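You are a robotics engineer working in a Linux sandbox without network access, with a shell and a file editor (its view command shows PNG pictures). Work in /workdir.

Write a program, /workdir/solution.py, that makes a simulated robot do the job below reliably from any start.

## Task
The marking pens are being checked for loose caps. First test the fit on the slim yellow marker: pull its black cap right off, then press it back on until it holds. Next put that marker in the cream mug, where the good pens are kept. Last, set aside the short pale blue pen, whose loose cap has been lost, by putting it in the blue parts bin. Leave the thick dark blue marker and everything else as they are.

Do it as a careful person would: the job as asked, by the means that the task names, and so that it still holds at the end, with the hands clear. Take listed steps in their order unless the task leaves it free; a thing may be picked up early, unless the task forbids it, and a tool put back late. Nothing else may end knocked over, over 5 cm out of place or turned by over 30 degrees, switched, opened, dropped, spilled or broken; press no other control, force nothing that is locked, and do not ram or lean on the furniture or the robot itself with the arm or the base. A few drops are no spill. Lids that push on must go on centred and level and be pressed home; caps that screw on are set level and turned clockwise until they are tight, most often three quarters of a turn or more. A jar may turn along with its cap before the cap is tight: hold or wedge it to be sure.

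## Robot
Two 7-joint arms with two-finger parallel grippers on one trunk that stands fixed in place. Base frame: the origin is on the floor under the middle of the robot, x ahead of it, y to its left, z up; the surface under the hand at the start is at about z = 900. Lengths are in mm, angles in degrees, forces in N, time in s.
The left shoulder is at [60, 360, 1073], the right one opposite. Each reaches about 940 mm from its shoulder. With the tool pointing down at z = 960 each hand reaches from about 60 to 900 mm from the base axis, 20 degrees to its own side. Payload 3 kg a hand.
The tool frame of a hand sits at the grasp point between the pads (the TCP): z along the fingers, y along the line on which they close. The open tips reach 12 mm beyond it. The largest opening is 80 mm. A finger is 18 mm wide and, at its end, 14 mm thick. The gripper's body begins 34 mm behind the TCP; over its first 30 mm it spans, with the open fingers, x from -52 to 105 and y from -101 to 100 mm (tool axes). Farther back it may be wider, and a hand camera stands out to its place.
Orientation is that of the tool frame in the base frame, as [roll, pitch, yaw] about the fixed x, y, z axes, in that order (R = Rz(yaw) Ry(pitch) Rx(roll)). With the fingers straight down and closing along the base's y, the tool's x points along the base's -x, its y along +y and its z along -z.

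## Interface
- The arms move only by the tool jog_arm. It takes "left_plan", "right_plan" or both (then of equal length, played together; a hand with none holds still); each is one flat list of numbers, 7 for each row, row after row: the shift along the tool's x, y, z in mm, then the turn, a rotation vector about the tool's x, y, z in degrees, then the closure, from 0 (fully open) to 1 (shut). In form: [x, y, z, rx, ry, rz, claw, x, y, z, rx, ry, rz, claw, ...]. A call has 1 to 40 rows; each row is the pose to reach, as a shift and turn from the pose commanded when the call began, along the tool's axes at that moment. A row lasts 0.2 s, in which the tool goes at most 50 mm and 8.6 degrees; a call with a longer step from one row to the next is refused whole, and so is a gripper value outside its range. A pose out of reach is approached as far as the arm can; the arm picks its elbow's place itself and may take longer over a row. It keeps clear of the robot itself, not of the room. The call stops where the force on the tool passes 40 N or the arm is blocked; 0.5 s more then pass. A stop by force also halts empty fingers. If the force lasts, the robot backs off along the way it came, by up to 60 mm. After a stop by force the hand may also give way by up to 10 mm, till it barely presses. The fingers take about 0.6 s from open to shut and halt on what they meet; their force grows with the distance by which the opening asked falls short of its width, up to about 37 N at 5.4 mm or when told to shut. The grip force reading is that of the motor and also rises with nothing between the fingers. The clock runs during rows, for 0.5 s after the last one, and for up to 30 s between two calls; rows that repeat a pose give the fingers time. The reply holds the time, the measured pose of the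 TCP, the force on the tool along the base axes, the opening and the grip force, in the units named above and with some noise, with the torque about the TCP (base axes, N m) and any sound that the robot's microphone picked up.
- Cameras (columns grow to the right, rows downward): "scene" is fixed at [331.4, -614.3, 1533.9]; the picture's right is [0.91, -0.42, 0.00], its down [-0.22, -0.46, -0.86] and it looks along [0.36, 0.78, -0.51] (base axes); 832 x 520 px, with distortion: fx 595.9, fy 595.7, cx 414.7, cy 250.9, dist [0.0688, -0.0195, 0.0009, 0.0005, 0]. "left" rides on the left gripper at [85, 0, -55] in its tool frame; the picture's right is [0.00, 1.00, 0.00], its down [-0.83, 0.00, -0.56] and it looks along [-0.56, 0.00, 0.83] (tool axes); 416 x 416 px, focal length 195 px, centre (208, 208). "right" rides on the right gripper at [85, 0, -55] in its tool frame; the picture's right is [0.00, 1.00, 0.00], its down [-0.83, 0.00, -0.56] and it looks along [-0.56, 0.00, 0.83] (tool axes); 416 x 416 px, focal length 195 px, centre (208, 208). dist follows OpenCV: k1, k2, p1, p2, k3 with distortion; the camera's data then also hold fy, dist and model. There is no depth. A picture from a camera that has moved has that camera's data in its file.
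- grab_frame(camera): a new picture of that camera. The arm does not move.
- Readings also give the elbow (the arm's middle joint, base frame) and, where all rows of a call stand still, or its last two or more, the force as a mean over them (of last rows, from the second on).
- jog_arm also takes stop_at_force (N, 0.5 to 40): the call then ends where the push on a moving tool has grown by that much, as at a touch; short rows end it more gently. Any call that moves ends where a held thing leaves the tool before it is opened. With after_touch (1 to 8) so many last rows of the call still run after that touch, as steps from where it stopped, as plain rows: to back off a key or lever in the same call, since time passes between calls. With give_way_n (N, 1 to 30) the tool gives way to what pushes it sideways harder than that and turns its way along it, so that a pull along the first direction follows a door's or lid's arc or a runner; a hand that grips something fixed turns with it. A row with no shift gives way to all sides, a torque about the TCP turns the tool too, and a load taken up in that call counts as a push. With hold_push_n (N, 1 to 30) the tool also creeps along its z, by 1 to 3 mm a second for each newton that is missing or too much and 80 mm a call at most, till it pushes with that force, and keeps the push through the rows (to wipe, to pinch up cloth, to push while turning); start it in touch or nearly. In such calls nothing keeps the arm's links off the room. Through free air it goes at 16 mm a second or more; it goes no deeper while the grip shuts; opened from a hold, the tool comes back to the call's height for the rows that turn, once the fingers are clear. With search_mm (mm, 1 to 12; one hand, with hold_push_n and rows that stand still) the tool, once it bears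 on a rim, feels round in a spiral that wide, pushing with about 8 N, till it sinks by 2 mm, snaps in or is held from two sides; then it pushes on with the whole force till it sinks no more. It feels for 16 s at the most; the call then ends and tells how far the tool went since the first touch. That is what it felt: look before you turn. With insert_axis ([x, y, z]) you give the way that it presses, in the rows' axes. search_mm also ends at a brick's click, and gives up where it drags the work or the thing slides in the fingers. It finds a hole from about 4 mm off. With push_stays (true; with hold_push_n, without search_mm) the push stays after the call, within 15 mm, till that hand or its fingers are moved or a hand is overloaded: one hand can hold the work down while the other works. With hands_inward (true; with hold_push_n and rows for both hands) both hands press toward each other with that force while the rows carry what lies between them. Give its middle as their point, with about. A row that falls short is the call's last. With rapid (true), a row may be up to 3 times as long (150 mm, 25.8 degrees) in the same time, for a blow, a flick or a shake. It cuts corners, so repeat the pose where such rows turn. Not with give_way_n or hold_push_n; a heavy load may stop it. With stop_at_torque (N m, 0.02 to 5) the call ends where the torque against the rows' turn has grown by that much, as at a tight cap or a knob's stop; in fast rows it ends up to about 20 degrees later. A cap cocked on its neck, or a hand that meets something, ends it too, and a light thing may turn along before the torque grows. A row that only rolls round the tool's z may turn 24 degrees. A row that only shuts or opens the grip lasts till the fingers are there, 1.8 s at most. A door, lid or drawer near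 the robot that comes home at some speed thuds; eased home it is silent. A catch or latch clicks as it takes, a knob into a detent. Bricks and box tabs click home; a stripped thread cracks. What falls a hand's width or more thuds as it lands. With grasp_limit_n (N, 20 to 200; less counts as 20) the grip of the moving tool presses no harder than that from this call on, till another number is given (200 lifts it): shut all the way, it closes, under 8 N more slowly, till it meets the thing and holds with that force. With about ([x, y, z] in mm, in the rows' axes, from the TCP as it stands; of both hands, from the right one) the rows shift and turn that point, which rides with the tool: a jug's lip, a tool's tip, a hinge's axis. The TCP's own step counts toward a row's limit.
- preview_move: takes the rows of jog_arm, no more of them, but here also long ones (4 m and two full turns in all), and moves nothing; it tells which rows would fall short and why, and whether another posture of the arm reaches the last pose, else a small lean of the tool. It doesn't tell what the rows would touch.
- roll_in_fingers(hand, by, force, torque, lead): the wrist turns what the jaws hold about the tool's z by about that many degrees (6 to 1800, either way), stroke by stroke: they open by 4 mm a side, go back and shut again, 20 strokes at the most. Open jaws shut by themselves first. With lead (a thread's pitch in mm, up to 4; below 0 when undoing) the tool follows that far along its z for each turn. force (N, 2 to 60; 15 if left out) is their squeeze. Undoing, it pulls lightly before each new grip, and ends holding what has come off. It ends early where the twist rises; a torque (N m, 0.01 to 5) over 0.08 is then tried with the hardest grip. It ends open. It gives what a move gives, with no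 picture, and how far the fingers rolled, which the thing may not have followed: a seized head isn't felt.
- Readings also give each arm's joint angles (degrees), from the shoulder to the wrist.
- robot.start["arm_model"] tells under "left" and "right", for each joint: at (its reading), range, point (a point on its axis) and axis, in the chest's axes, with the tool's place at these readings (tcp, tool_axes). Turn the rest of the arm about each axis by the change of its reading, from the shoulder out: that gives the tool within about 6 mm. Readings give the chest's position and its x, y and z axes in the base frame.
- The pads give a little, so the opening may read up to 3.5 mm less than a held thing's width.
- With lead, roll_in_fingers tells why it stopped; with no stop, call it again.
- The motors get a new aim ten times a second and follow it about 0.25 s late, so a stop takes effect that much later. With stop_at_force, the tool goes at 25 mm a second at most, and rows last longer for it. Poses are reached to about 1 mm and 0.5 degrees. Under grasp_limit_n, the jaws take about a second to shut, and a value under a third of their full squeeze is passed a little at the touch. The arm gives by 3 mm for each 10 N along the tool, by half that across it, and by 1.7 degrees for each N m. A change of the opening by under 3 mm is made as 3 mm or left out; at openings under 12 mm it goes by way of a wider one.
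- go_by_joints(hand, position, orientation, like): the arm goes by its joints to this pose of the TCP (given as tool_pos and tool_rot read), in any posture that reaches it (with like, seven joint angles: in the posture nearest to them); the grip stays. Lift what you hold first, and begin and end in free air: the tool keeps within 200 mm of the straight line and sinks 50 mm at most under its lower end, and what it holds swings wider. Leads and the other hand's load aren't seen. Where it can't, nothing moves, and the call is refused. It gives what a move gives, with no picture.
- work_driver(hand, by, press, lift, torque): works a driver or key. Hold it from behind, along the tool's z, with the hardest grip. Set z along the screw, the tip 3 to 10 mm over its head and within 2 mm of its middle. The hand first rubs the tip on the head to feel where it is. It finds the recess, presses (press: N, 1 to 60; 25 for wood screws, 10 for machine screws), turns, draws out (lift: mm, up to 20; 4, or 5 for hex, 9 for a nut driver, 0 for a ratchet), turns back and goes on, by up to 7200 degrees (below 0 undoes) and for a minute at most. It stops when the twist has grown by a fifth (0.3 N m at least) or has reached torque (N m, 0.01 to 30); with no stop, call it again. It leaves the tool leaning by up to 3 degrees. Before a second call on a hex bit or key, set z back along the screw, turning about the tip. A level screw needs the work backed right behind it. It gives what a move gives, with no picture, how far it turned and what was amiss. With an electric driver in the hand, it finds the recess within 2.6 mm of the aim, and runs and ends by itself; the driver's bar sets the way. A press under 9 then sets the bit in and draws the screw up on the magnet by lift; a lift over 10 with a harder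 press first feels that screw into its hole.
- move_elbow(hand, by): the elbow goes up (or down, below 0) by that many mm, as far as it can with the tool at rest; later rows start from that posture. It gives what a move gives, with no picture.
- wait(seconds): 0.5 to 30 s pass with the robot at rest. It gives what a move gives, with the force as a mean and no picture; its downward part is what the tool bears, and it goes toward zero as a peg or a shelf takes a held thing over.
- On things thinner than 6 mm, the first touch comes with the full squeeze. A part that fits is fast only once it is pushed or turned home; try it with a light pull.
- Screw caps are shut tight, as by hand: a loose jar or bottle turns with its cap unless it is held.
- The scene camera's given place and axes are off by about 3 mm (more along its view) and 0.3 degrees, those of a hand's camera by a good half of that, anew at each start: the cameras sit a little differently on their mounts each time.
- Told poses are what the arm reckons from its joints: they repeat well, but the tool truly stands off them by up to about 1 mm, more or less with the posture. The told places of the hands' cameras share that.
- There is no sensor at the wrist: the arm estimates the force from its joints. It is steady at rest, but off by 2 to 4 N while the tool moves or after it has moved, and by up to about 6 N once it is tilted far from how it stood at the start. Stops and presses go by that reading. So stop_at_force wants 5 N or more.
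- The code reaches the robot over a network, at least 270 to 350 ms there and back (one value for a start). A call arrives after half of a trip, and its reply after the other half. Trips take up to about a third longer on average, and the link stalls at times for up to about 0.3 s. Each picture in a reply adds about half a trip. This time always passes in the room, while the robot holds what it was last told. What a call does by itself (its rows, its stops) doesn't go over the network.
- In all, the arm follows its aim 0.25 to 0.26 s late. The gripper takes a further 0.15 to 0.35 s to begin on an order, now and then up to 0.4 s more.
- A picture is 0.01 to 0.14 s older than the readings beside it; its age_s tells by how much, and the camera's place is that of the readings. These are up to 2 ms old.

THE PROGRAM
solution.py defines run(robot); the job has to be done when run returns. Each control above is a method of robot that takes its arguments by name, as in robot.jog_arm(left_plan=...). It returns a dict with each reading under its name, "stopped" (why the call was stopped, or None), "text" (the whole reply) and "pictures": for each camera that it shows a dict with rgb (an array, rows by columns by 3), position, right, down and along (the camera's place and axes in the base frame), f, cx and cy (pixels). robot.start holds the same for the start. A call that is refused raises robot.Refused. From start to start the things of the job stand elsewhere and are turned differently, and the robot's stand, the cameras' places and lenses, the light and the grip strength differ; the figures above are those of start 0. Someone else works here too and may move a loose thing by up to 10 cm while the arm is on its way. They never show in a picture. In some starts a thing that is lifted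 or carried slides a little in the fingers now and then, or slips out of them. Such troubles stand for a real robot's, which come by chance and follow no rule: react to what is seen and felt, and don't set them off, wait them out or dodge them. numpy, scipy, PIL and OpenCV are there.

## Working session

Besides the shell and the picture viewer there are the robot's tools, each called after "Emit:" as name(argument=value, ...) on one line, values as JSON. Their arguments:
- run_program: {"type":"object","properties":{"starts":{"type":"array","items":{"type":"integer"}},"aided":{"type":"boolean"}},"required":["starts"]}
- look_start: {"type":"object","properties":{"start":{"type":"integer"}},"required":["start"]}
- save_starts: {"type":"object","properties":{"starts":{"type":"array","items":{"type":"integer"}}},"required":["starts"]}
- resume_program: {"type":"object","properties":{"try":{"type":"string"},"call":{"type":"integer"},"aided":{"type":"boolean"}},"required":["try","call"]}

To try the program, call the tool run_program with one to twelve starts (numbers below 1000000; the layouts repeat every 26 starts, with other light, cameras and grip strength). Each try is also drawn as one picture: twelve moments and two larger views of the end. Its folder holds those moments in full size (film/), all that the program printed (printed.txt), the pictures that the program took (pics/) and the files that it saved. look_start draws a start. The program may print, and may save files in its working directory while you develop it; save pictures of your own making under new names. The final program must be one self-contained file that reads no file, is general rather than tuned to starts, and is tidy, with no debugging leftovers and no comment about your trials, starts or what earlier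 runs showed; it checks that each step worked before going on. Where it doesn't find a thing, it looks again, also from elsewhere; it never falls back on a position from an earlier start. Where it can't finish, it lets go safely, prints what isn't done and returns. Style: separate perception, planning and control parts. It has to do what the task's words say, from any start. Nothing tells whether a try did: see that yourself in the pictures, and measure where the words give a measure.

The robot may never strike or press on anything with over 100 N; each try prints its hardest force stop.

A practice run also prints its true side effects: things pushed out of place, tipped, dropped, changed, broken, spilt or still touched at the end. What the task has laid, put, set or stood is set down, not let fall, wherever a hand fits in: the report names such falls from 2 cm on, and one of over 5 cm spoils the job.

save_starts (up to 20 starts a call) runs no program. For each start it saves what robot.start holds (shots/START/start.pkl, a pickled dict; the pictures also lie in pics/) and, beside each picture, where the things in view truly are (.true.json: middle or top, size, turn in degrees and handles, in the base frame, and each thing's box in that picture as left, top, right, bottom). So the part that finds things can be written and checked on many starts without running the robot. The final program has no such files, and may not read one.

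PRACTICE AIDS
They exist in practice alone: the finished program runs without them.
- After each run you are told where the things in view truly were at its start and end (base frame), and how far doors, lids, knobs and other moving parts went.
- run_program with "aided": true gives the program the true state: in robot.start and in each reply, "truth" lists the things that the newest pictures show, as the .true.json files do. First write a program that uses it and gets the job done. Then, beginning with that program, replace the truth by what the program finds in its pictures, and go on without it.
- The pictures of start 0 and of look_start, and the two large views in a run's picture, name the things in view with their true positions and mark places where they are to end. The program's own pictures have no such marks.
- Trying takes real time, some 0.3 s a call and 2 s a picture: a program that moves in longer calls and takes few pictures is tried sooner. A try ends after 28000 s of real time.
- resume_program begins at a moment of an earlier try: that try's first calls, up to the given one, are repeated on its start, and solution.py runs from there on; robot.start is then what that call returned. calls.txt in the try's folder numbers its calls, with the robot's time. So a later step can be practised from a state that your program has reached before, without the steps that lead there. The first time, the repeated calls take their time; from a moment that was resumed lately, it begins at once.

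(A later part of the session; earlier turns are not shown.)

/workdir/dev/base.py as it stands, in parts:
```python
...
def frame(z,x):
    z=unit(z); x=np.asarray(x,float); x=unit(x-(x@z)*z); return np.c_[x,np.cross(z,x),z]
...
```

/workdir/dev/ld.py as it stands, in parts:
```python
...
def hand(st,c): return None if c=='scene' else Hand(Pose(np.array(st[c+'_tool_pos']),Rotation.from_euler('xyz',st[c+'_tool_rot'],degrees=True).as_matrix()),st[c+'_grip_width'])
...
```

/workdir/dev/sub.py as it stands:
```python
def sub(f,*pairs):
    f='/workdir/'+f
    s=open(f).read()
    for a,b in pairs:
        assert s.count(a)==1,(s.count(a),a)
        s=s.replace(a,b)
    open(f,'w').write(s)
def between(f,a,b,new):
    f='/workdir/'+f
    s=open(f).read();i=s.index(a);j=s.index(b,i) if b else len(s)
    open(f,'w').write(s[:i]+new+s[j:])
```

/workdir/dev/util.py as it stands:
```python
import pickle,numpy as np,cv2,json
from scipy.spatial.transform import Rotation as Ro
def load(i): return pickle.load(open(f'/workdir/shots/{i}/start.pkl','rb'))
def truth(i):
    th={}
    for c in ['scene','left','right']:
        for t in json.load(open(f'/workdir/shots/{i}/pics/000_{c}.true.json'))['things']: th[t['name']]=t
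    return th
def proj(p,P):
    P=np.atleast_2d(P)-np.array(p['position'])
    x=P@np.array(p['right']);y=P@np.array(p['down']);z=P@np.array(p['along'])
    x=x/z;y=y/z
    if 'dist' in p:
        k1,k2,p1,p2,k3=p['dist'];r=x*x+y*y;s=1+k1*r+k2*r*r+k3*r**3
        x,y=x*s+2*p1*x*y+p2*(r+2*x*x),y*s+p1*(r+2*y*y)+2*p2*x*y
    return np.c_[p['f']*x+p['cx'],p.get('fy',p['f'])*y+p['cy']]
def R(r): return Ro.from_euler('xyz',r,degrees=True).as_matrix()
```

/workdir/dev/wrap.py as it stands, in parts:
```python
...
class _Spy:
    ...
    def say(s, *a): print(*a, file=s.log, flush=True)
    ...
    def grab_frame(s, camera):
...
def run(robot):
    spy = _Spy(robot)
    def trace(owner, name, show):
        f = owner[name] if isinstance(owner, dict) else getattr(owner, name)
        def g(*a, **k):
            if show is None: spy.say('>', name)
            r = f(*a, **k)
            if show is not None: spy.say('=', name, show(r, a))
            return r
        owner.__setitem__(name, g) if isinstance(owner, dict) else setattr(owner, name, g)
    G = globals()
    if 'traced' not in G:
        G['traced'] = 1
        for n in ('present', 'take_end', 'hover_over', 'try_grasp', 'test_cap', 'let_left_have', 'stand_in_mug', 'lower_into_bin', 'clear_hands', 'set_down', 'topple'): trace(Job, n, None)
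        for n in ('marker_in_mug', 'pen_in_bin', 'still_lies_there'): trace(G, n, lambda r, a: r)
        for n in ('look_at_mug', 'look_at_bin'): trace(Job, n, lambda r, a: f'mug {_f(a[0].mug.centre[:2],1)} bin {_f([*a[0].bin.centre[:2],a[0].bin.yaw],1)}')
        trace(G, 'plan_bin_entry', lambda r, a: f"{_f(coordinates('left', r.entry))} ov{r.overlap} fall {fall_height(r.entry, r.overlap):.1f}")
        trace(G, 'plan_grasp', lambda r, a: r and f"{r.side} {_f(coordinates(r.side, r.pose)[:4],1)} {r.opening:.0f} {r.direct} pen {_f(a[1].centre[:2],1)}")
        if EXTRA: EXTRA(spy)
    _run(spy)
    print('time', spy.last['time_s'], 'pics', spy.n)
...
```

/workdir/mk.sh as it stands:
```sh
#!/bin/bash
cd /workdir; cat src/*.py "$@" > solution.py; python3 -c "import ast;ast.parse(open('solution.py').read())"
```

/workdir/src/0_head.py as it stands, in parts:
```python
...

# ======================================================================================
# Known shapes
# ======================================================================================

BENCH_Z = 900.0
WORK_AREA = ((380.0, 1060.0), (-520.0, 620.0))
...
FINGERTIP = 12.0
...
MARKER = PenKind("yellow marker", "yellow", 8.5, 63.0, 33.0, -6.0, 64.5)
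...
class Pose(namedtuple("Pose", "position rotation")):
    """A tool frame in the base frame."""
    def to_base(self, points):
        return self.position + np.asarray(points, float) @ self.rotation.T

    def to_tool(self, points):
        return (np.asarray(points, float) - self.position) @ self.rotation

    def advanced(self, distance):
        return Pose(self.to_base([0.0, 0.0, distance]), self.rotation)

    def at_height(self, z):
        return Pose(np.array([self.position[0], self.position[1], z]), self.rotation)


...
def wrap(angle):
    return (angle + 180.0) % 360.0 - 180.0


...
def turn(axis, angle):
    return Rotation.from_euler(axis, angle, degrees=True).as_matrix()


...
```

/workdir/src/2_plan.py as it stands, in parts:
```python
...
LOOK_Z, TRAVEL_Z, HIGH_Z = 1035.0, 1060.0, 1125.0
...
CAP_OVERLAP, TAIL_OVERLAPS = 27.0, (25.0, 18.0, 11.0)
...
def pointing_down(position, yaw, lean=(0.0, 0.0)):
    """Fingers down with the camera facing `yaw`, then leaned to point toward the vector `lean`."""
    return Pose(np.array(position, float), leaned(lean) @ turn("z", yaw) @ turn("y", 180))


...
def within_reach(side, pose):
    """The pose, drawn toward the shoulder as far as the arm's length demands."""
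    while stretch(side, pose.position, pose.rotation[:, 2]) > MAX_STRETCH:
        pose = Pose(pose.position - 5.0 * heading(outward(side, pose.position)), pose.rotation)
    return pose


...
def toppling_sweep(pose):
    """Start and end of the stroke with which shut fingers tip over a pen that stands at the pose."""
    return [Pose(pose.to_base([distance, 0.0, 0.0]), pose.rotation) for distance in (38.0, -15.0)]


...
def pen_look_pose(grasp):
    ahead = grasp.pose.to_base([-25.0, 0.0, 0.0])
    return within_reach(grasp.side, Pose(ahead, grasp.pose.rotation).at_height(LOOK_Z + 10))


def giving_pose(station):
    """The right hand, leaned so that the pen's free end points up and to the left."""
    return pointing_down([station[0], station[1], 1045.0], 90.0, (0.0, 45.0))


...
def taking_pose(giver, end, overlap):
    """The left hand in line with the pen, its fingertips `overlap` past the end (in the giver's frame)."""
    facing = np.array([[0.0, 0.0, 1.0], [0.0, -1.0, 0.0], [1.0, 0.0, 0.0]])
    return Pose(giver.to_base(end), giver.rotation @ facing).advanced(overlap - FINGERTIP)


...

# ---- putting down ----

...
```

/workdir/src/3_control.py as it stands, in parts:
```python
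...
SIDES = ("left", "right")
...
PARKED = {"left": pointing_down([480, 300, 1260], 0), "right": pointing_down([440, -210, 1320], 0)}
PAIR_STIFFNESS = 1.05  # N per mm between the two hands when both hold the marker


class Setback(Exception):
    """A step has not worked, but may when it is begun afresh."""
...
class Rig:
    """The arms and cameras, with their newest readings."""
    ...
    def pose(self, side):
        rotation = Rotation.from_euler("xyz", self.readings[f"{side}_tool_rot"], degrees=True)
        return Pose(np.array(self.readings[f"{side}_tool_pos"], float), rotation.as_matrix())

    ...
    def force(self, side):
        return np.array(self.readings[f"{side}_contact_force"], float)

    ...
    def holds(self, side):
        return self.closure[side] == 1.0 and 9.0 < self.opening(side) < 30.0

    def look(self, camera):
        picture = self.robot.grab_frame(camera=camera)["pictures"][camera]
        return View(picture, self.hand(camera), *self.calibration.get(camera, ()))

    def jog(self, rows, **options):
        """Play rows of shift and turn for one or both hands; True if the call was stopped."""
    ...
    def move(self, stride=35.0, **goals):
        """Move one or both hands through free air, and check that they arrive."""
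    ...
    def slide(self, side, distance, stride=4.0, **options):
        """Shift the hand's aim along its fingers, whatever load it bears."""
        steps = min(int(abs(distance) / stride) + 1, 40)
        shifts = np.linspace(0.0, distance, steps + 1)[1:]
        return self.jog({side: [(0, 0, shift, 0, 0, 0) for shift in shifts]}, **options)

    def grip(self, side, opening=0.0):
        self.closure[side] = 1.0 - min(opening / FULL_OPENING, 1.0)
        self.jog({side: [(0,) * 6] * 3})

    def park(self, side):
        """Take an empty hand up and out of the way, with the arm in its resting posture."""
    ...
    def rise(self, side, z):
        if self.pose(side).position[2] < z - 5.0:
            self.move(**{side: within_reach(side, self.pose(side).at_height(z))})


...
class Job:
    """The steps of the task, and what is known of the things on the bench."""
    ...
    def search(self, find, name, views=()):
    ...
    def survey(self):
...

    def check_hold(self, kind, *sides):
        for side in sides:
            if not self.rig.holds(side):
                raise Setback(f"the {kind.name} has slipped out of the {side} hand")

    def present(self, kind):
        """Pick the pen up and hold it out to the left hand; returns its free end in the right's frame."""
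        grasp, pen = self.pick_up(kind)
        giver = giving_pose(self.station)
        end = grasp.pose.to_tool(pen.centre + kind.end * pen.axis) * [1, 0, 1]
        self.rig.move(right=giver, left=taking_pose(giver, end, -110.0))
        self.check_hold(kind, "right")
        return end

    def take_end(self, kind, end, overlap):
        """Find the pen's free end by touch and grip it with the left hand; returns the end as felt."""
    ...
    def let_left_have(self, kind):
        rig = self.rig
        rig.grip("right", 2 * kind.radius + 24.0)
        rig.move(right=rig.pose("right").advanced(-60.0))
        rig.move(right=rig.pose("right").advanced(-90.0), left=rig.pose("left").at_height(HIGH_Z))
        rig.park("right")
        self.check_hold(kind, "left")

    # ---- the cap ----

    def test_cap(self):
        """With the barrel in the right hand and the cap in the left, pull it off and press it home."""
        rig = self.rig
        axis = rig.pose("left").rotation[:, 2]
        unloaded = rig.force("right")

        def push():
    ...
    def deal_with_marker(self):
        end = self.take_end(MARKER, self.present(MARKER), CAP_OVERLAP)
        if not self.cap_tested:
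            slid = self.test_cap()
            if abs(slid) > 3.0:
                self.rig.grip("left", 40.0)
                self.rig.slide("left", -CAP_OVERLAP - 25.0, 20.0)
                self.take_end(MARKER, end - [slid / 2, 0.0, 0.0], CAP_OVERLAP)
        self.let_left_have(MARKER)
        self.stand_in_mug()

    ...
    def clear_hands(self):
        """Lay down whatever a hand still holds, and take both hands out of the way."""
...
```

View /workdir/dev/z.png

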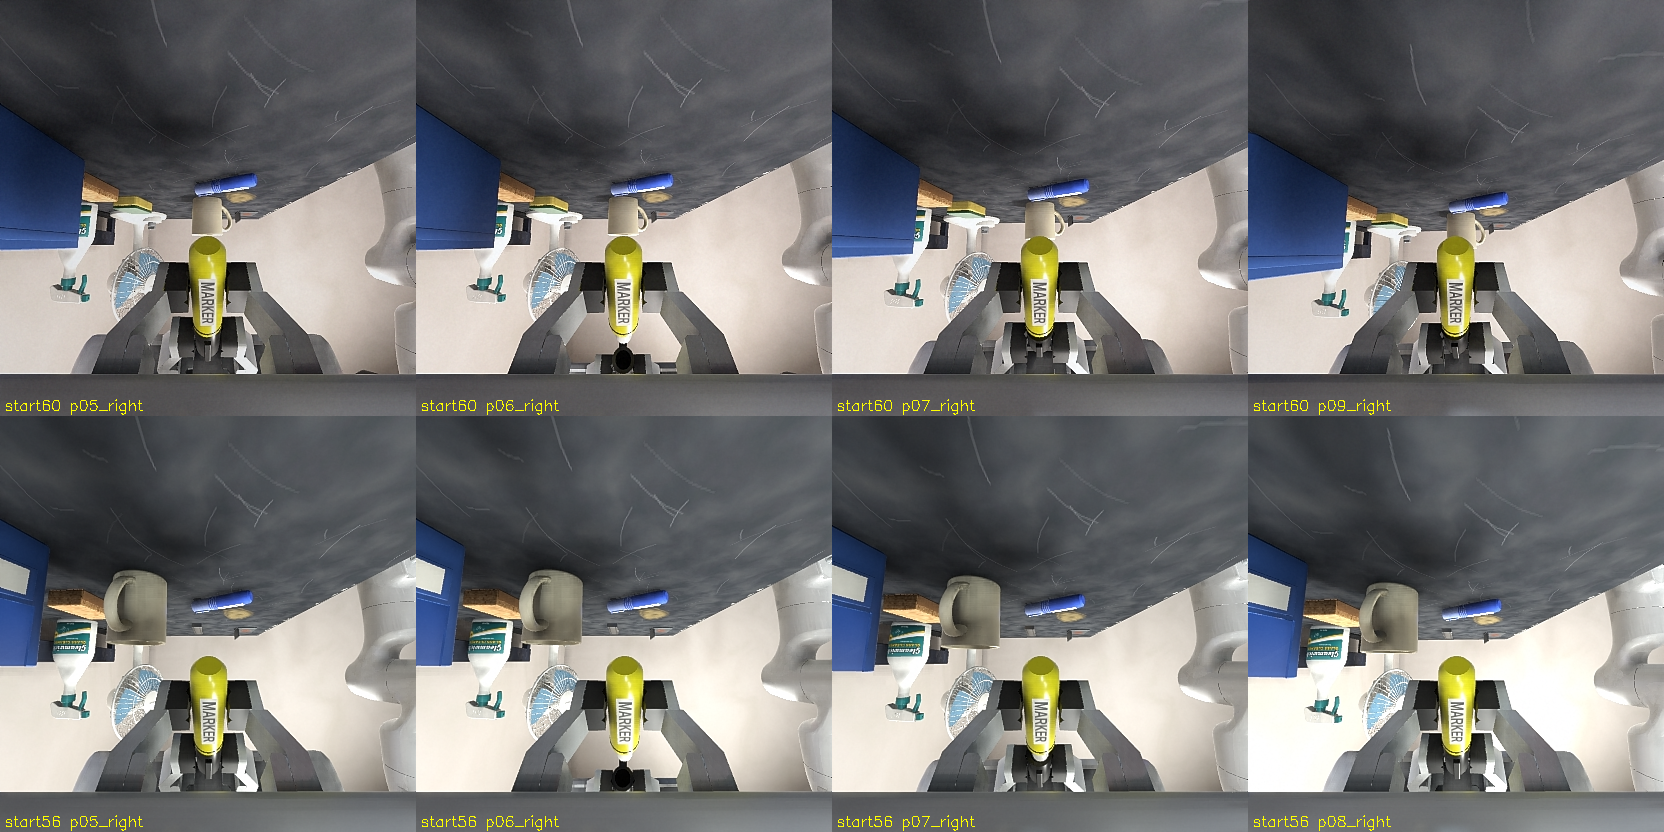

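```bash
cd /workdir && cat > dev/x4.py <<'E'
def _run(robot):
    robot.start = dict(robot.start); robot.start['pictures'] = {}
    rig = Rig(robot)
    rig.grip('left', 50)
    rig.move(left=rig.pose('left').advanced(-60), right=rig.pose('right').advanced(-80))
    rig.park('right'); rig.park('left')
    r = robot.grab_frame('left'); robot.grab_frame('scene')
    cap = [t for t in r['truth'] if t['name'] == 'bullet marker cap'][0]; print(cap)
    c = np.array(cap['centre'])
    for yaw in (-150, -60, 30):
        rig.move(left=pointing_down([c[0], c[1], 1045], yaw)); robot.grab_frame('left')
        rig.move(left=pointing_down([c[0], c[1], 960], yaw)); robot.grab_frame('left')
        rig.rise('left', 1045)
E
./mk.sh dev/wrap.py dev/x4.py
```

```text
(no output)
```

Emit:
resume_program(try="014_start56", call=24, aided=true)

```text
start 56: the program ran to its end; ended at 89 s after 23 calls; force stops 0; side effects: marker lemon is still touched; picture: runs/015_start56/film.png
truly, at the start (base frame, mm): bullet marker middle [610.0, -32.0, 908.0], turned -90.0 degrees; mug middle [646.0, 110.0, 947.0], turned -85.0 degrees; flux pen middle [532.0, -179.0, 910.0], turned -67.0 degrees; parts bin middle [837.0, -3.0, 962.0], turned -77.0 degrees; kitchen scale tare button middle [664.0, -285.0, 919.0], slid to -0.0 (shut 0.0, open 2.0); spray bottle trigger middle [883.0, 410.0, 1125.0], turned to -0.0 degrees (shut 0.0, open 20.0); aluminium block middle [610.0, -390.0, 915.0], turned -90.0 degrees; kitchen scale middle [750.0, -230.0, 909.0], turned -90.0 degrees; paint marker cap middle [555.0, 223.0, 912.0], turned -136.0 degrees; paint marker middle [517.0, 199.0, 912.0], turned -91.0 degrees; bullet marker cap middle [642.0, -17.0, 908.0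], turned -134.0 degrees; desk fan vanes middle [787.0, 614.0, 1165.0], turned to 0.0 degrees (shut 0.0, open 180.0); sponge middle [750.0, 380.0, 916.0]; sanding block middle [780.0, 220.0, 915.0], turned -85.0 degrees
truly, at the end (base frame, mm): bullet marker middle [458.0, -210.0, 1316.0], turned -154.0 degrees; mug middle [646.0, 110.0, 947.0], turned -85.0 degrees; flux pen middle [532.0, -179.0, 910.0], turned -67.0 degrees; parts bin middle [837.0, -3.0, 962.0], turned -77.0 degrees; bullet marker cap middle [545.0, 114.0, 908.0], turned -179.0 degrees; paint marker middle [517.0, 199.0, 912.0], turned -91.0 degrees; paint marker cap middle [555.0, 223.0, 912.0], turned -136.0 degrees; sanding block middle [780.0, 220.0, 915.0], turned -85.0 degrees; sponge middle [750.0, 380.0, 916.0]; kitchen scale middle [750.0, -230.0, 909.0], turned -90.0 degrees; kitchen scale tare button middle [664.0, -285.0, 919.0], slid to -0.0 (shut 0.0, open 2.0)
truly, parts that move: kitchen scale tare button slides from 0 (shut) to 2 (open) mm: -0 at the start, -0 to -0 on the way, -0 at the end; spray bottle trigger turns from 0 (shut) to 20 (open) degrees: -0 at the start, -0 to -0 on the way, -0 at the end; desk fan vanes turns from 0 (shut) to 180 (open) degrees: 0 at the start, 0 to 0 on the way, 0 at the end
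{'name': 'bullet marker cap', 'centre': [545.0, 114.0, 908.0], 'size': [17.0, 17.0, 32.0], 'yaw': -179.0, 'tilt': 90, 'foot_top_z': [900.0, 917.0]}
time 88.4 pics 8
```

```bash
cd /workdir && python3 - <<'E'
import pickle,glob,cv2,numpy as np
r=sorted(glob.glob('runs/0*'))[-1];print(r);ims=[]
for f in sorted(glob.glob(r+'/p0*.pkl')):
    d=pickle.load(open(f,'rb'));p=d['pic'];c=[t for t in d['truth'] if t['name']=='bullet marker cap']
    if not c: continue
    s=(np.array(c[0]['centre'])-p['position'])@np.array([p['right'],p['down'],p['along']]).T
    u=(s[:2]/s[2]*p['f']+[p['cx'],p['cy']]).astype(int)
    im=np.pad(p['rgb'],((50,50),(50,50),(0,0)))[u[1]:u[1]+100,u[0]:u[0]+100,::-1]
    ims.append(cv2.resize(im,(300,300),interpolation=cv2.INTER_CUBIC))
while len(ims)%4: ims.append(ims[0]*0)
cv2.imwrite('dev/z.png',np.vstack([np.hstack(ims[i:i+4]) for i in range(0,len(ims),4)]))
E
```

```text
runs/015_start56
```

View /workdir/dev/z.png

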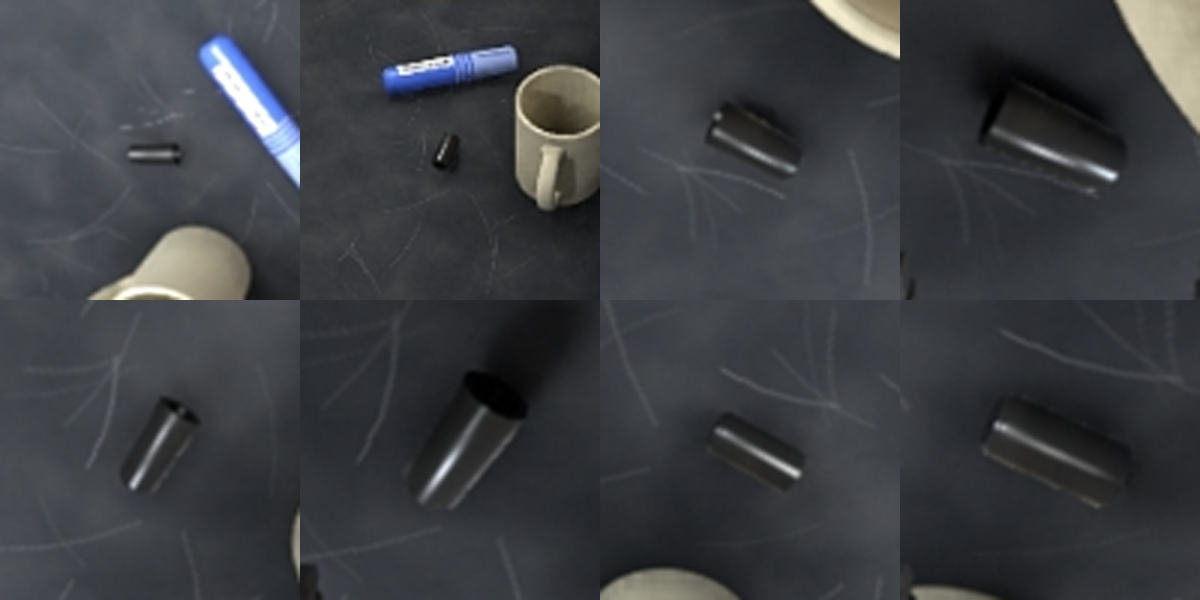

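```bash
cd /workdir && python3 - <<'E'
import sys;sys.path.insert(0,'dev')
from sub import *
sub('src/0_head.py',('''    def advanced(self, distance):
        return Pose(self.to_base([0.0, 0.0, distance]), self.rotation)
''','''    def shifted(self, offset):
        return Pose(self.to_base(offset), self.rotation)

    def advanced(self, distance):
        return self.shifted([0.0, 0.0, distance])

    def tilted(self, angle, distance):
        """Turned in the plane of the pads about the point this far along the fingers."""
        pivot = self.advanced(distance)
        return Pose(pivot.position, self.rotation @ turn("y", angle)).advanced(-distance)
'''))
sub('src/2_plan.py',('[Pose(pose.to_base([distance, 0.0, 0.0]), pose.rotation) for','[pose.shifted([distance, 0.0, 0.0]) for'),
('''    ahead = grasp.pose.to_base([-25.0, 0.0, 0.0])
    return within_reach(grasp.side, Pose(ahead, grasp.pose.rotation).at_height(LOOK_Z + 10))''','''    return within_reach(grasp.side, grasp.pose.shifted([-25.0, 0.0, 0.0]).at_height(LOOK_Z + 10))'''))
between('src/3_control.py','    # ---- the cap ----','    # ---- putting down','')
sub('src/3_control.py',('''PAIR_STIFFNESS = 1.05  # N per mm between the two hands when both hold the marker
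''',''),
('''    def look(self, camera):''','''    def check_hold(self, kind, *sides):
        for side in sides:
            if not self.holds(side):
                raise Setback(f"the {kind.name} has slipped out of the {side} hand")

    def look(self, camera):'''),
('''    def check_hold(self, kind, *sides):
        for side in sides:
            if not self.rig.holds(side):
                raise Setback(f"the {kind.name} has slipped out of the {side} hand")

''',''),
('''

# ======================================================================================
# The job
''','''

class CapFit:
    """Moves of the cap in the left hand against the barrel in the right."""

    STIFFNESS = 1.05  # N per mm between the two hands when both hold the marker
    MOUTH = FINGERTIP - CAP_OVERLAP + MARKER.head
    NECK, CLEAR_OF_NIB = 14.5, 38.0

    def __init__(self, rig, seat):
        """`seat` is the left hand's pose at which the cap is home."""
        self.rig = rig
        giver = rig.pose("right")
        self._seat = Pose(giver.to_tool(seat.position), giver.rotation.T @ seat.rotation)
        self.unloaded = rig.force("right")

    def seat(self):
        giver = self.rig.pose("right")
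        return Pose(giver.to_base(self._seat.position), giver.rotation @ self._seat.rotation)

    def gap(self):
        return float(-self.seat().to_tool(self.rig.pose("left").position)[2])

    def shift(self):
        """How far the left hand is off the seat, in the right hand's frame."""
        return self.rig.pose("right").to_tool(self.rig.pose("left").position) - self._seat.position

    def push(self):
        return float((self.rig.force("right") - self.unloaded) @ self.seat().rotation[:, 2])

    def pull_off(self):
        self.rig.slide("left", -60.0)
        self.rig.check_hold(MARKER, *SIDES)
        if self.gap() < 50.0:
            raise Setback("the cap did not come off")

    def holds_when_tugged(self):
        before = self.push()
        self.rig.slide("left", -4.5)
        resisted = before - self.push() > 2.5
        self.rig.slide("left", 4.5)
        return resisted

    def press(self, force):
        """Push the cap on and let the load off again; True if it then holds."""
        rig = self.rig
        rig.sounds = ""
        rig.slide("left", self.gap() + force / self.STIFFNESS + 6.0, 3.0, stop_at_force=force)
        for _ in range(3):
            if abs(self.push()) > 1.5:
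                rig.slide("left", -self.push() / self.STIFFNESS)
        rig.check_hold(MARKER, *SIDES)
        return ("snap" in rig.sounds or abs(self.gap()) < 1.0) and self.holds_when_tugged()

    def press_home(self):
        """Press the cap on; if it or the barrel has slid in the pads, feel for the neck beside."""
        rig = self.rig
        for offset in (0.0, 3.0, -3.0, 6.0, -6.0, 9.0, -9.0):
            if offset:
                rig.slide("left", self.gap() - self.CLEAR_OF_NIB, 8.0)
                rig.move(left=self.seat().shifted([offset, 0.0, -self.CLEAR_OF_NIB]))
            if self.press(15.0) or self.press(22.0):
                return
            for tilt in (8.0, -16.0):
                if self.gap() < self.NECK:
                    rig.move(left=rig.pose("left").tilted(tilt, self.MOUTH))
                    if self.press(18.0):
                        return
        raise Setback("the cap did not go back on")


# ======================================================================================
# The job
'''),
('''            slid = self.test_cap()
            if abs(slid) > 3.0:
                self.rig.grip("left", 40.0)
                self.rig.slide("left", -CAP_OVERLAP - 25.0, 20.0)
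                self.take_end(MARKER, end - [slid / 2, 0.0, 0.0], CAP_OVERLAP)
''','''            fit = CapFit(self.rig, self.rig.pose("left"))
            fit.pull_off()
            fit.press_home()
            self.cap_tested = True
            slid = fit.shift() * [1, 0, 1]
            if np.linalg.norm(slid) > 3.0:
                self.rig.grip("left", 40.0)
                self.rig.slide("left", -CAP_OVERLAP - 25.0, 20.0)
                self.take_end(MARKER, end + slid / 2, CAP_OVERLAP)
'''))
s=open('src/3_control.py').read().replace('self.check_hold(','self.rig.check_hold(');open('src/3_control.py','w').write(s)
sub('dev/wrap.py',("'test_cap', ",""),("        for n in ('marker_in_mug'","        for n in ('pull_off','press_home'): trace(CapFit, n, None)\n        trace(CapFit, 'press', lambda r, a: f'{r} gap {a[0].gap():.1f}')\n        for n in ('marker_in_mug'"))
E
cat > dev/x1.py <<'E'
def EXTRA(spy):
    f = Rig.check_hold
    def g(s, kind, *sides):
        if sides != ('left',): s.look('right')
        return f(s, kind, *sides)
    Rig.check_hold = g
E
cat > dev/x4.py <<'E'
def _run(robot):
    robot.start = dict(robot.start); robot.start['pictures'] = {}
    rig = Rig(robot)
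    for off, tilt, dy in ((2,0,0),(4,0,0),(-5,0,0),(8,0,0),(0,9,0),(0,-12,0),(4,-8,0),(-4,-8,0),(0,0,1.5),(0,0,-2.5)):
        fit = CapFit(rig, rig.pose('left')); fit.pull_off()
        true = fit._seat
        fit._seat = true.shifted([off, dy, 0]).tilted(tilt, fit.MOUTH)
        rig.move(left=fit.seat().advanced(-55))
        t = rig.readings['time_s']; robot.say('CASE', off, tilt, dy)
        try: fit.press_home(); ok = True
        except Setback as e: ok = e
        print(off, tilt, dy, ok, round(rig.readings['time_s'] - t), fit.shift().round(1), robot.grab_frame('right') and '')
        if ok is not True: return
        rig.grip('left', 40); fit._seat = true; rig.move(left=fit.seat()); rig.grip('left')
E
./mk.sh dev/wrap.py dev/x4.py
```

```text
(no output)
```

Emit:
resume_program(try="014_start57", call=23, aided=true)

```text
start 57: the program ran to its end; ended at 261 s after 112 calls; force stops 1, the hardest at 40 N; side effects: marker lemon is still touched; marker lemon/cap is still touched; picture: runs/016_start57/film.png
truly, at the start (base frame, mm): bullet marker middle [610.0, 68.0, 908.0], turned -90.0 degrees; mug middle [646.0, 186.0, 947.0], turned 82.0 degrees; flux pen middle [532.0, -79.0, 910.0], turned -67.0 degrees; parts bin middle [852.0, 80.0, 962.0], turned -97.0 degrees; kitchen scale tare button middle [664.0, -185.0, 919.0], slid to -0.0 (shut 0.0, open 2.0); aluminium block middle [610.0, -290.0, 915.0], turned -90.0 degrees; kitchen scale middle [750.0, -130.0, 909.0], turned -90.0 degrees; paint marker middle [517.0, 299.0, 912.0], turned -91.0 degrees; paint marker cap middle [555.0, 323.0, 912.0], turned -136.0 degrees; battery charger middle [810.0, -425.0, 924.0], turned -90.0 degrees
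truly, at the end (base frame, mm): bullet marker middle [572.0, -82.0, 928.0], turned 96.0 degrees; mug middle [646.0, 186.0, 947.0], turned 82.0 degrees; flux pen middle [532.0, -79.0, 910.0], turned -67.0 degrees; parts bin middle [852.0, 80.0, 962.0], turned -97.0 degrees; bullet marker cap middle [588.0, -26.0, 961.0], turned 109.0 degrees; kitchen scale tare button middle [664.0, -185.0, 919.0], slid to -0.0 (shut 0.0, open 2.0); kitchen scale middle [750.0, -130.0, 909.0], turned -90.0 degrees; aluminium block middle [610.0, -290.0, 915.0], turned -90.0 degrees; paint marker middle [517.0, 299.0, 912.0], turned -91.0 degrees; paint marker cap middle [555.0, 323.0, 912.0], turned -136.0 degrees; battery charger middle [810.0, -425.0, 924.0], turned -90.0 degrees; sanding block middle [780.0, 320.0, 915.0], turned -85.0 degrees; battery charger cord middle [926.0, -318.0, 912.0]; battery charger plug middle [976.0, -250.0, 992.0], turned -90.0 degrees
truly, parts that move: kitchen scale tare button slides from 0 (shut) to 2 (open) mm: -0 at the start, -0 to -0 on the way, -0 at the end; spray bottle trigger turns from 0 (shut) to 20 (open) degrees: -0 at the start, -0 to -0 on the way, -0 at the end
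2 0 0 True 56 [-1.9 -0.1  5.5] 
4 0 0 the left hand did not reach its place 142 [-9.2 -1.6  2.4] 
time 260.6 pics 2
```

```bash
cd /workdir && grep -E "CASE|= press|@" $(ls -d runs/0*|tail -1)/log.txt | sed -E 's/= press //; s/[0-9]+ PIC p[0-9]+_right//; s/marker@l[^ ]* //;s/ cap@r.*//' | paste -sd' ' | sed 's/CASE/\nCASE/g'
```

```text
CASE 2 0 0 False gap 16.4 False gap 15.1 False gap 13.8 False gap 10.7 False gap 11.6 False gap 11.2 False gap 12.2 False gap 11.2 False gap 10.1 False gap 8.6 False gap 8.9 True gap 2.0   marker@r[-19.2,-0.2,4.9]t49 cap@l[-0,0.3,-7.4]t76 
CASE 4 0 0 False gap 2.6 False gap -5.2 False gap -6.6 False gap -3.9 False gap -6.5 False gap -6.1 False gap -6.3 False gap -5.0 False gap 10.1 False gap -2.4 False gap -5.2 False gap -5.5 False gap 1.7 False gap -2.7 False gap -3.8 False gap -4.7 False gap 10.0 False gap 5.0 False gap -4.5 False gap -3.6 False gap 12.2 False gap 10.5 False gap -2.2   marker@r[-17.8,-0.3,7.5]t68 pen@r[-1,37,23.8]t90 cap@l[0.8,-0.2,-17.4]t59
```

```bash
cd /workdir && cat > dev/t12.py <<'E'
from ld import *
for r in sorted(glob.glob('/workdir/runs/014*')):
    o=[]
    for n in (5,6,7):
        st=pickle.load(open(f'{r}/p0{n}_right.pkl','rb'))['state'];L,R=hand(st,'left').pose,hand(st,'right').pose
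        m=R.to_tool(L.to_base([0,0,18]));o.append(m)
    print(r[-2:],o[1]-o[0],o[2]-o[0],end=' | ')
E
cd dev; python3 t12.py; cd ..; cat > dev/x4.py <<'E'
def _run(robot):
    robot.start = dict(robot.start); robot.start['pictures'] = {}
    rig = Rig(robot)
    fit = CapFit(rig, rig.pose('left')); rig.slide('left', -30)
    def lat(): return (fit.seat().to_tool(rig.pose('left').to_base([0,0,18]))[:2]).round(1).tolist()
    for dx, dy in ((0,0),(1,0),(1.5,0),(2,0),(-1,0),(-1.5,0),(-2,0),(0,1),(0,1.5),(0,2),(0,-1),(0,-1.5),(0,-2)):
        rig.jog({'left': [(dx,dy,4,0,0,0),(dx,dy,8,0,0,0),(dx,dy,10,0,0,0)]}); a = lat()
        rig.slide('left', 10, 2); print((dx,dy), a, f'{fit.gap():.1f} {fit.push():.0f}N', end=' | ')
        rig.slide('left', -10, 3); rig.jog({'left': [(-dx,-dy,-10,0,0,0)]*2})
    robot.grab_frame('right'); print()
    for dx in (2.5, -4, 6):
        rig.jog({'left': [(dx,0,4,0,0,0),(dx,0,8,0,0,0),(dx,0,10,0,0,0)]})
        t = rig.readings['time_s']
        rig.jog({'left': [(0,)*6]*3}, hold_push_n=8, search_mm=7)
        print(dx, lat(), f'{fit.gap():.1f} {fit.push():.0f}N', round(rig.readings['time_s']-t), rig.readings['text'].split('chest axes')[0][:0], [l for l in rig.readings['text'].splitlines() if not l.startswith(('left','right','chest','time'))])
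        robot.grab_frame('right')
        rig.move(left=fit.seat().advanced(-30))
E
./mk.sh dev/wrap.py dev/x4.py
```

```text
52 [-59.9  -0.3   0.1] [-0.1  0.1 -0.4] | 53 [-59.3  -0.2  -0.4] [ 0.1 -0.1 -0.5] | 54 [-60.2  -1.4   0.2] [-16.6  -0.8   0.5] | 55 [-59.3   0.9   0.2] [0.3 0.2 0.1] | 56 [-59.8  -1.1   0. ] [-16.8  -0.8   0.3] | 57 [-59.9   0.3   0.3] [-0.  -0.3 -0.2] | 58 [-60.1   0.3   0.1] [-0.3 -0.2  0.2] | 59 [-59.3   0.7  -0.2] [ 0.2  0.1 -0.2] | 60 [-60.   -0.6  -0.1] [-4.2 -0.1 -0.8] | 61 [-60.   -0.3   0.7] [ 0.3  0.  -0.1] | 62 [-60.    0.2  -0.2] [-0.1 -0.1  0.1] | 63 [-60.3  -0.4  -0.8] [-15.8  -0.1   0.4] | 
```

Emit:
resume_program(try="014_start57", call=23, aided=true)

```text
start 57: the program ran to its end; ended at 175 s after 66 calls; force stops 0; side effects: marker lemon is still touched; marker lemon/cap is still touched; picture: runs/017_start57/film.png
truly, at the start (base frame, mm): bullet marker middle [610.0, 68.0, 908.0], turned -90.0 degrees; mug middle [646.0, 186.0, 947.0], turned 82.0 degrees; flux pen middle [532.0, -79.0, 910.0], turned -67.0 degrees; parts bin middle [852.0, 80.0, 962.0], turned -97.0 degrees; kitchen scale tare button middle [664.0, -185.0, 919.0], slid to -0.0 (shut 0.0, open 2.0); aluminium block middle [610.0, -290.0, 915.0], turned -90.0 degrees; kitchen scale middle [750.0, -130.0, 909.0], turned -90.0 degrees; paint marker middle [517.0, 299.0, 912.0], turned -91.0 degrees; paint marker cap middle [555.0, 323.0, 912.0], turned -136.0 degrees; battery charger middle [810.0, -425.0, 924.0], turned -90.0 degrees
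truly, at the end (base frame, mm): bullet marker middle [550.0, 62.0, 1048.0], turned 89.0 degrees; mug middle [646.0, 186.0, 947.0], turned 82.0 degrees; flux pen middle [532.0, -79.0, 910.0], turned -67.0 degrees; parts bin middle [852.0, 80.0, 962.0], turned -97.0 degrees; bullet marker cap middle [550.0, 109.0, 1093.0], turned 90.0 degrees; paint marker middle [517.0, 299.0, 912.0], turned -91.0 degrees; paint marker cap middle [555.0, 323.0, 912.0], turned -136.0 degrees; kitchen scale tare button middle [664.0, -185.0, 919.0], slid to -0.0 (shut 0.0, open 2.0); kitchen scale middle [750.0, -130.0, 909.0], turned -90.0 degrees; sanding block middle [780.0, 320.0, 915.0], turned -85.0 degrees; aluminium block middle [610.0, -290.0, 915.0], turned -90.0 degrees
truly, parts that move: kitchen scale tare button slides from 0 (shut) to 2 (open) mm: -0 at the start, -0 to -0 on the way, -0 at the end
(0, 0) [0.5, -0.2] 10.4 1N | (1, 0) [0.9, -0.5] 16.3 8N | (1.5, 0) [0.9, -0.2] 16.3 6N | (2, 0) [2.1, -1.0] 16.2 7N | (-1, 0) [-1.0, -0.6] 16.4 6N | (-1.5, 0) [-1.3, -0.5] 16.3 7N | (-2, 0) [-2.3, -0.5] 16.2 7N | (0, 1) [0.0, -0.0] 9.6 -1N | (0, 1.5) [0.4, 0.8] 15.9 6N | (0, 2) [0.0, 1.6] 16.3 5N | (0, -1) [0.2, -1.2] 16.3 6N | (0, -1.5) [0.2, -2.5] 16.3 5N | (0, -2) [-0.1, -2.8] 16.1 6N | 
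2.5 [-1.1, 0.3] 0.9 -0N 15  ['the left tool went since the first touch: [0.8, -14.2, -9.3]', 'stopped in row 3 (left hand): it sank and bears again, or is held from two sides; the commanded pose is now the measured one']
-4 [-1.6, 0.5] 0.7 -1N 12  ['the left tool went since the first touch: [0.3, -9.8, -13.6]', 'stopped in row 3 (left hand): it sank and bears again, or is held from two sides; the commanded pose is now the measured one']
6 [8.7, 0.6] 16.0 2N 6  ['the left tool went since the first touch: [0.5, -4.3, -7.3]', 'stopped in row 3 (left hand): it sank and bears again, or is held from two sides; the commanded pose is now the measured one']
time 175.2 pics 4
```

```bash
cd /workdir && grep -E "@" $(ls -d runs/0*|tail -1)/log.txt
```

```text
54 PIC p01_right  marker@l[1.2,0.8,67.1]t45 marker@r[-19.9,-0.2,5.2]t45 cap@l[1.6,-0,1.3]t46
57 PIC p02_right  marker@l[1.2,-0.1,38.4]t45 marker@r[-19.9,-0.3,4.2]t45 cap@l[1.2,0.1,1.6]t46 cap@r[-56.7,-0.3,4.2]t46
61 PIC p03_right  marker@l[1.4,-0.2,38.2]t44 marker@r[-20,-0.5,3.9]t44 cap@l[1.2,-0.1,1.5]t46 cap@r[-56.7,-0.2,3.8]t46
65 PIC p04_right  marker@l[-8.3,-0.5,53.5]t44 marker@r[-20,-0.3,4.5]t44 cap@l[1.3,0.3,1.1]t46 cap@r[-72.3,-0.9,14.3]t46
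```

```bash
cd /workdir && python3 - <<'E'
import sys;sys.path.insert(0,'dev')
from sub import *
between('src/0_head.py','\n    def tilted(','\n    def at_height','')
between('src/3_control.py','class CapFit:','\n\n# =====','''class CapFit:
    """Moves of the cap in the left hand against the barrel in the right."""

    STIFFNESS = 1.05  # N per mm between the two hands when both hold the marker
    CLEAR_OF_NIB = 42.0

    def __init__(self, rig, seat):
        """`seat` is the left hand's pose at which the cap is home."""
        self.rig, self.giver, self.first_seat = rig, rig.pose("right"), seat
        self.unloaded = rig.force("right")

    def seat(self):
        giver = self.rig.pose("right")
        return Pose(giver.to_base(self.giver.to_tool(self.first_seat.position)),
                    giver.rotation @ self.giver.rotation.T @ self.first_seat.rotation)

    def gap(self):
        return float(-self.seat().to_tool(self.rig.pose("left").position)[2])

    def shift(self):
        """How far the left hand is off the seat, in the right hand's frame."""
        return (self.rig.pose("left").position - self.seat().position) @ self.rig.pose("right").rotation

    def push(self):
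        return float((self.rig.force("right") - self.unloaded) @ self.first_seat.rotation[:, 2])

    def pull_off(self):
        self.rig.slide("left", -60.0)
        self.rig.check_hold(MARKER, *SIDES)
        if self.gap() < 50.0:
            raise Setback("the cap did not come off")

    def find_neck(self, offset):
        """Bring the cap lightly over the nib, feeling round where it catches; True if it is on."""
        rig = self.rig
        if self.gap() < self.CLEAR_OF_NIB:
            rig.slide("left", self.gap() - self.CLEAR_OF_NIB, 8.0)
            rig.move(right=self.giver, left=self.first_seat.advanced(-self.CLEAR_OF_NIB))
        rig.move(left=self.seat().shifted([offset, 0.0, -self.CLEAR_OF_NIB]))
        rig.slide("left", self.CLEAR_OF_NIB + 20.0, 3.0, stop_at_force=6.0)
        first_touch = self.gap()
        for _ in range(3):
            rig.check_hold(MARKER, *SIDES)
            before = self.gap()
            if before > 3.0:
                rig.jog({"left": [(0,) * 6] * 3}, hold_push_n=8.0, search_mm=5.0)
            if before - self.gap() < 2.0 or first_touch - self.gap() > 12.0:
                break
        return self.gap() < 7.0 or first_touch - self.gap() > 12.0

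    def press(self, force):
        """Press with this force, let the load off again and tug; True if the cap holds."""
        rig = self.rig
        rig.slide("left", (force - self.push()) / self.STIFFNESS, 3.0)
        for _ in range(3):
            if abs(self.push()) > 1.5:
                rig.slide("left", -self.push() / self.STIFFNESS)
        rig.check_hold(MARKER, *SIDES)
        if "snap" not in rig.sounds and abs(self.gap()) > 1.0:
            return False
        before = self.push()
        rig.slide("left", -4.5)
        resisted = before - self.push() > 2.5
        rig.slide("left", 4.5)
        return resisted

    def press_home(self):
        """Refit the cap, allowing for it or the barrel having slid in the pads."""
        rig = self.rig
        for offset in (0.0, 6.0, -6.0, 11.0, -11.0):
            rig.sounds = ""
            on_neck = self.find_neck(offset)
            if self.press(15.0):
                return
            if on_neck:
                rig.grip("left", 2 * MARKER.radius + 8.0)
                rig.grip("left")
                if self.press(18.0) or self.press(25.0):
                    return
        raise Setback("the cap did not go back on")
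''')
sub('dev/wrap.py',("trace(CapFit, 'press', lambda r, a: f'{r} gap {a[0].gap():.1f}')","for n in ('press','find_neck'): trace(CapFit, n, lambda r, a: f'{r} gap {a[0].gap():.1f} x {a[0].shift()[2]:.1f}')"))
E
cat > dev/x4.py <<'E'
def _run(robot):
    robot.start = dict(robot.start); robot.start['pictures'] = {}
    rig = Rig(robot); G, S = rig.pose('right'), rig.pose('left')
    for off, dy, dz, tilt in CASES:
        fit = CapFit(rig, rig.pose('left')); fit.pull_off()
        true = fit.first_seat
        p = true.shifted([off, dy, dz + 18]); fit.first_seat = Pose(p.position, p.rotation @ turn('y', tilt)).advanced(-18)
        rig.move(left=fit.seat().advanced(-55))
        t = rig.readings['time_s']; robot.say('CASE', off, dy, dz, tilt)
        try: fit.press_home(); ok = True
        except Setback as e: ok = e
        robot.say('= press', ok, round(rig.readings['time_s'] - t)); robot.grab_frame('right')
        if ok is not True: return
        rig.grip('left', 40); rig.move(left=S, right=G); rig.grip('left')
CASES = ((0,0,0,0),(2,0,0,0),(0,1.5,0,0),(4,0,4,0),(-5,0,-5,0),(0,0,13,0),(0,0,0,9),(8,0,8,0),(-8,0,-8,0),(4,0,3,-8),(-4,0,-4,-8),(0,0,0,-12),(11,0,5,5))
E
cat > dev/cs.sh <<'E'
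grep -E "CASE|= press|= find_neck|@" $(ls -d /workdir/runs/0*|tail -1)/log.txt | sed -E 's/= press /P /;s/= find_neck/N/; s/[0-9]+ PIC p[0-9]+_right//; s/marker@l[^ ]* //;s/ cap@r.*//' | paste -sd' ' | sed 's/CASE/\nCASE/g'
E
./mk.sh dev/wrap.py dev/x4.py
```

```text
(no output)
```

Emit:
resume_program(try="014_start57", call=23, aided=true)

```text
start 57: the program ran to its end; ended at 353 s after 125 calls; force stops 0; side effects: marker lemon is still touched; picture: runs/018_start57/film.png
truly, at the start (base frame, mm): bullet marker middle [610.0, 68.0, 908.0], turned -90.0 degrees; mug middle [646.0, 186.0, 947.0], turned 82.0 degrees; flux pen middle [532.0, -79.0, 910.0], turned -67.0 degrees; parts bin middle [852.0, 80.0, 962.0], turned -97.0 degrees; kitchen scale tare button middle [664.0, -185.0, 919.0], slid to -0.0 (shut 0.0, open 2.0); aluminium block middle [610.0, -290.0, 915.0], turned -90.0 degrees; kitchen scale middle [750.0, -130.0, 909.0], turned -90.0 degrees; paint marker middle [517.0, 299.0, 912.0], turned -91.0 degrees; paint marker cap middle [555.0, 323.0, 912.0], turned -136.0 degrees; battery charger middle [810.0, -425.0, 924.0], turned -90.0 degrees
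truly, at the end (base frame, mm): bullet marker middle [550.0, 65.0, 1050.0], turned 90.0 degrees; mug middle [646.0, 186.0, 947.0], turned 82.0 degrees; flux pen middle [532.0, -79.0, 910.0], turned -67.0 degrees; parts bin middle [852.0, 80.0, 962.0], turned -97.0 degrees; bullet marker cap middle [551.0, 187.0, 916.0], turned 97.0 degrees; paint marker middle [517.0, 299.0, 912.0], turned -91.0 degrees; paint marker cap middle [555.0, 323.0, 912.0], turned -136.0 degrees; kitchen scale tare button middle [664.0, -185.0, 919.0], slid to -0.0 (shut 0.0, open 2.0); kitchen scale middle [750.0, -130.0, 909.0], turned -90.0 degrees; sanding block middle [780.0, 320.0, 915.0], turned -85.0 degrees; aluminium block middle [610.0, -290.0, 915.0], turned -90.0 degrees
truly, parts that move: kitchen scale tare button slides from 0 (shut) to 2 (open) mm: -0 at the start, -0 to -0 on the way, -0 at the end
time 352.0 pics 8
```

```bash
bash /workdir/dev/cs.sh
```

```text
CASE 0 0 0 0 N True gap 1.1 x 0.3 P True gap -0.4 x -0.3 P True 12   marker@r[-20.4,-0.1,5.1]t46 cap@l[1.1,-0.3,1.3]t46 
CASE 2 0 0 0 N True gap 0.8 x -3.1 P True gap -0.5 x -3.0 P True 28   marker@r[-19.7,-0.5,5.1]t45 cap@l[1.1,0.3,1.3]t45 
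CASE 0 1.5 0 0 N True gap 1.5 x -0.5 P True gap 0.1 x -0.1 P True 20   marker@r[-19.9,-0.4,4.7]t44 cap@l[0.7,0.2,2.1]t44 
CASE 4 0 4 0 N False gap 20.0 x 3.5 P False gap 20.4 x 2.6 N True gap 4.5 x -1.2 P True gap 3.5 x -1.2 P True 63   marker@r[-19.4,-0.6,5]t47 cap@l[0,-0.4,3.4]t46 
CASE -5 0 -5 0 N True gap -3.4 x 4.5 P True gap -4.6 x 4.3 P True 23   marker@r[-19.4,-0.1,5.4]t48 cap@l[2.6,-0.4,2.7]t48 
CASE 0 0 13 0 N False gap 13.3 x 1.8 P True gap 12.7 x 1.9 P True 27   marker@r[-18.9,-0.3,5.4]t48 cap@l[2.2,-0.4,2.9]t48 
CASE 0 0 0 9 N True gap 3.2 x -0.4 P False gap 3.5 x -0.4 P True gap 2.4 x -0.5 P True 25   marker@r[-19,-0.6,5.9]t50 cap@l[7.6,-0.1,7.1]t52 
CASE 8 0 8 0 N True gap 8.8 x 6.2 P False gap 1.0 x 6.7 P the yellow marker has slipped out of the left hand 29   marker@r[-19.6,-0.2,5.7]t49
```

```bash
cd /workdir && cat > dev/x4.py <<'E'
def _run(robot):
    job = Job(Rig(robot)); rig = job.rig; job.survey(); n = 0
    for _ in range(3):
      try:
        end = job.take_end(MARKER, job.present(MARKER), CAP_OVERLAP)
        while n < 10:
            n += 1
            robot.say('CASE', n); robot.grab_frame('right')
            fit = CapFit(rig, rig.pose('left'))
            try: fit.pull_off()
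            finally: robot.grab_frame('right')
            try: fit.press_home()
            except Setback as e: robot.say('= press', e); robot.grab_frame('right'); return
            slid = fit.shift() * [1, 0, 1]
            rig.grip('left', 40); rig.slide('left', -CAP_OVERLAP - 25.0, 20.0)
            rig.move(right=giving_pose(job.station), left=taking_pose(giving_pose(job.station), end, -25))
            end = job.take_end(MARKER, end + slid / 2, CAP_OVERLAP)
        return
      except Setback as e:
        robot.say('= press', e)
        if n: return
        job.clear_hands()
E
cat > dev/t13.py <<'E'
import sys,re,numpy as np
for r in sys.argv[1:]:
    t=open(r+'/log.txt').read();out=[]
    for c in t.split('CASE')[1:]:
        P=[l for l in c.split('\n') if 'PIC' in l][:2]
        def g(l,k):
            m=re.search(k+r'(\[[^]]*\])t(\d+)',l);return np.array(eval(m[1])+[int(m[2])]) if m else np.full(4,99.)
        d=[(g(P[1],k)-g(P[0],k)).round().astype(int) for k in ('marker@r','cap@l')]
        s=' '.join(f'{n}{x.tolist()}' for n,x in zip('mc',d) if abs(x).max()>1)
        k=re.findall(r'= (find_neck|press) (.*)',c)
        out.append((s+' '+';'.join(a[0]+b for a,b in k)) if s or len(k)>2 else ('s' if 'sank' in c or 'feel' in c else '.'))
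    print(r[-7:],' '.join(out))
E
./mk.sh dev/wrap.py dev/x4.py
```

```text
(no output)
```

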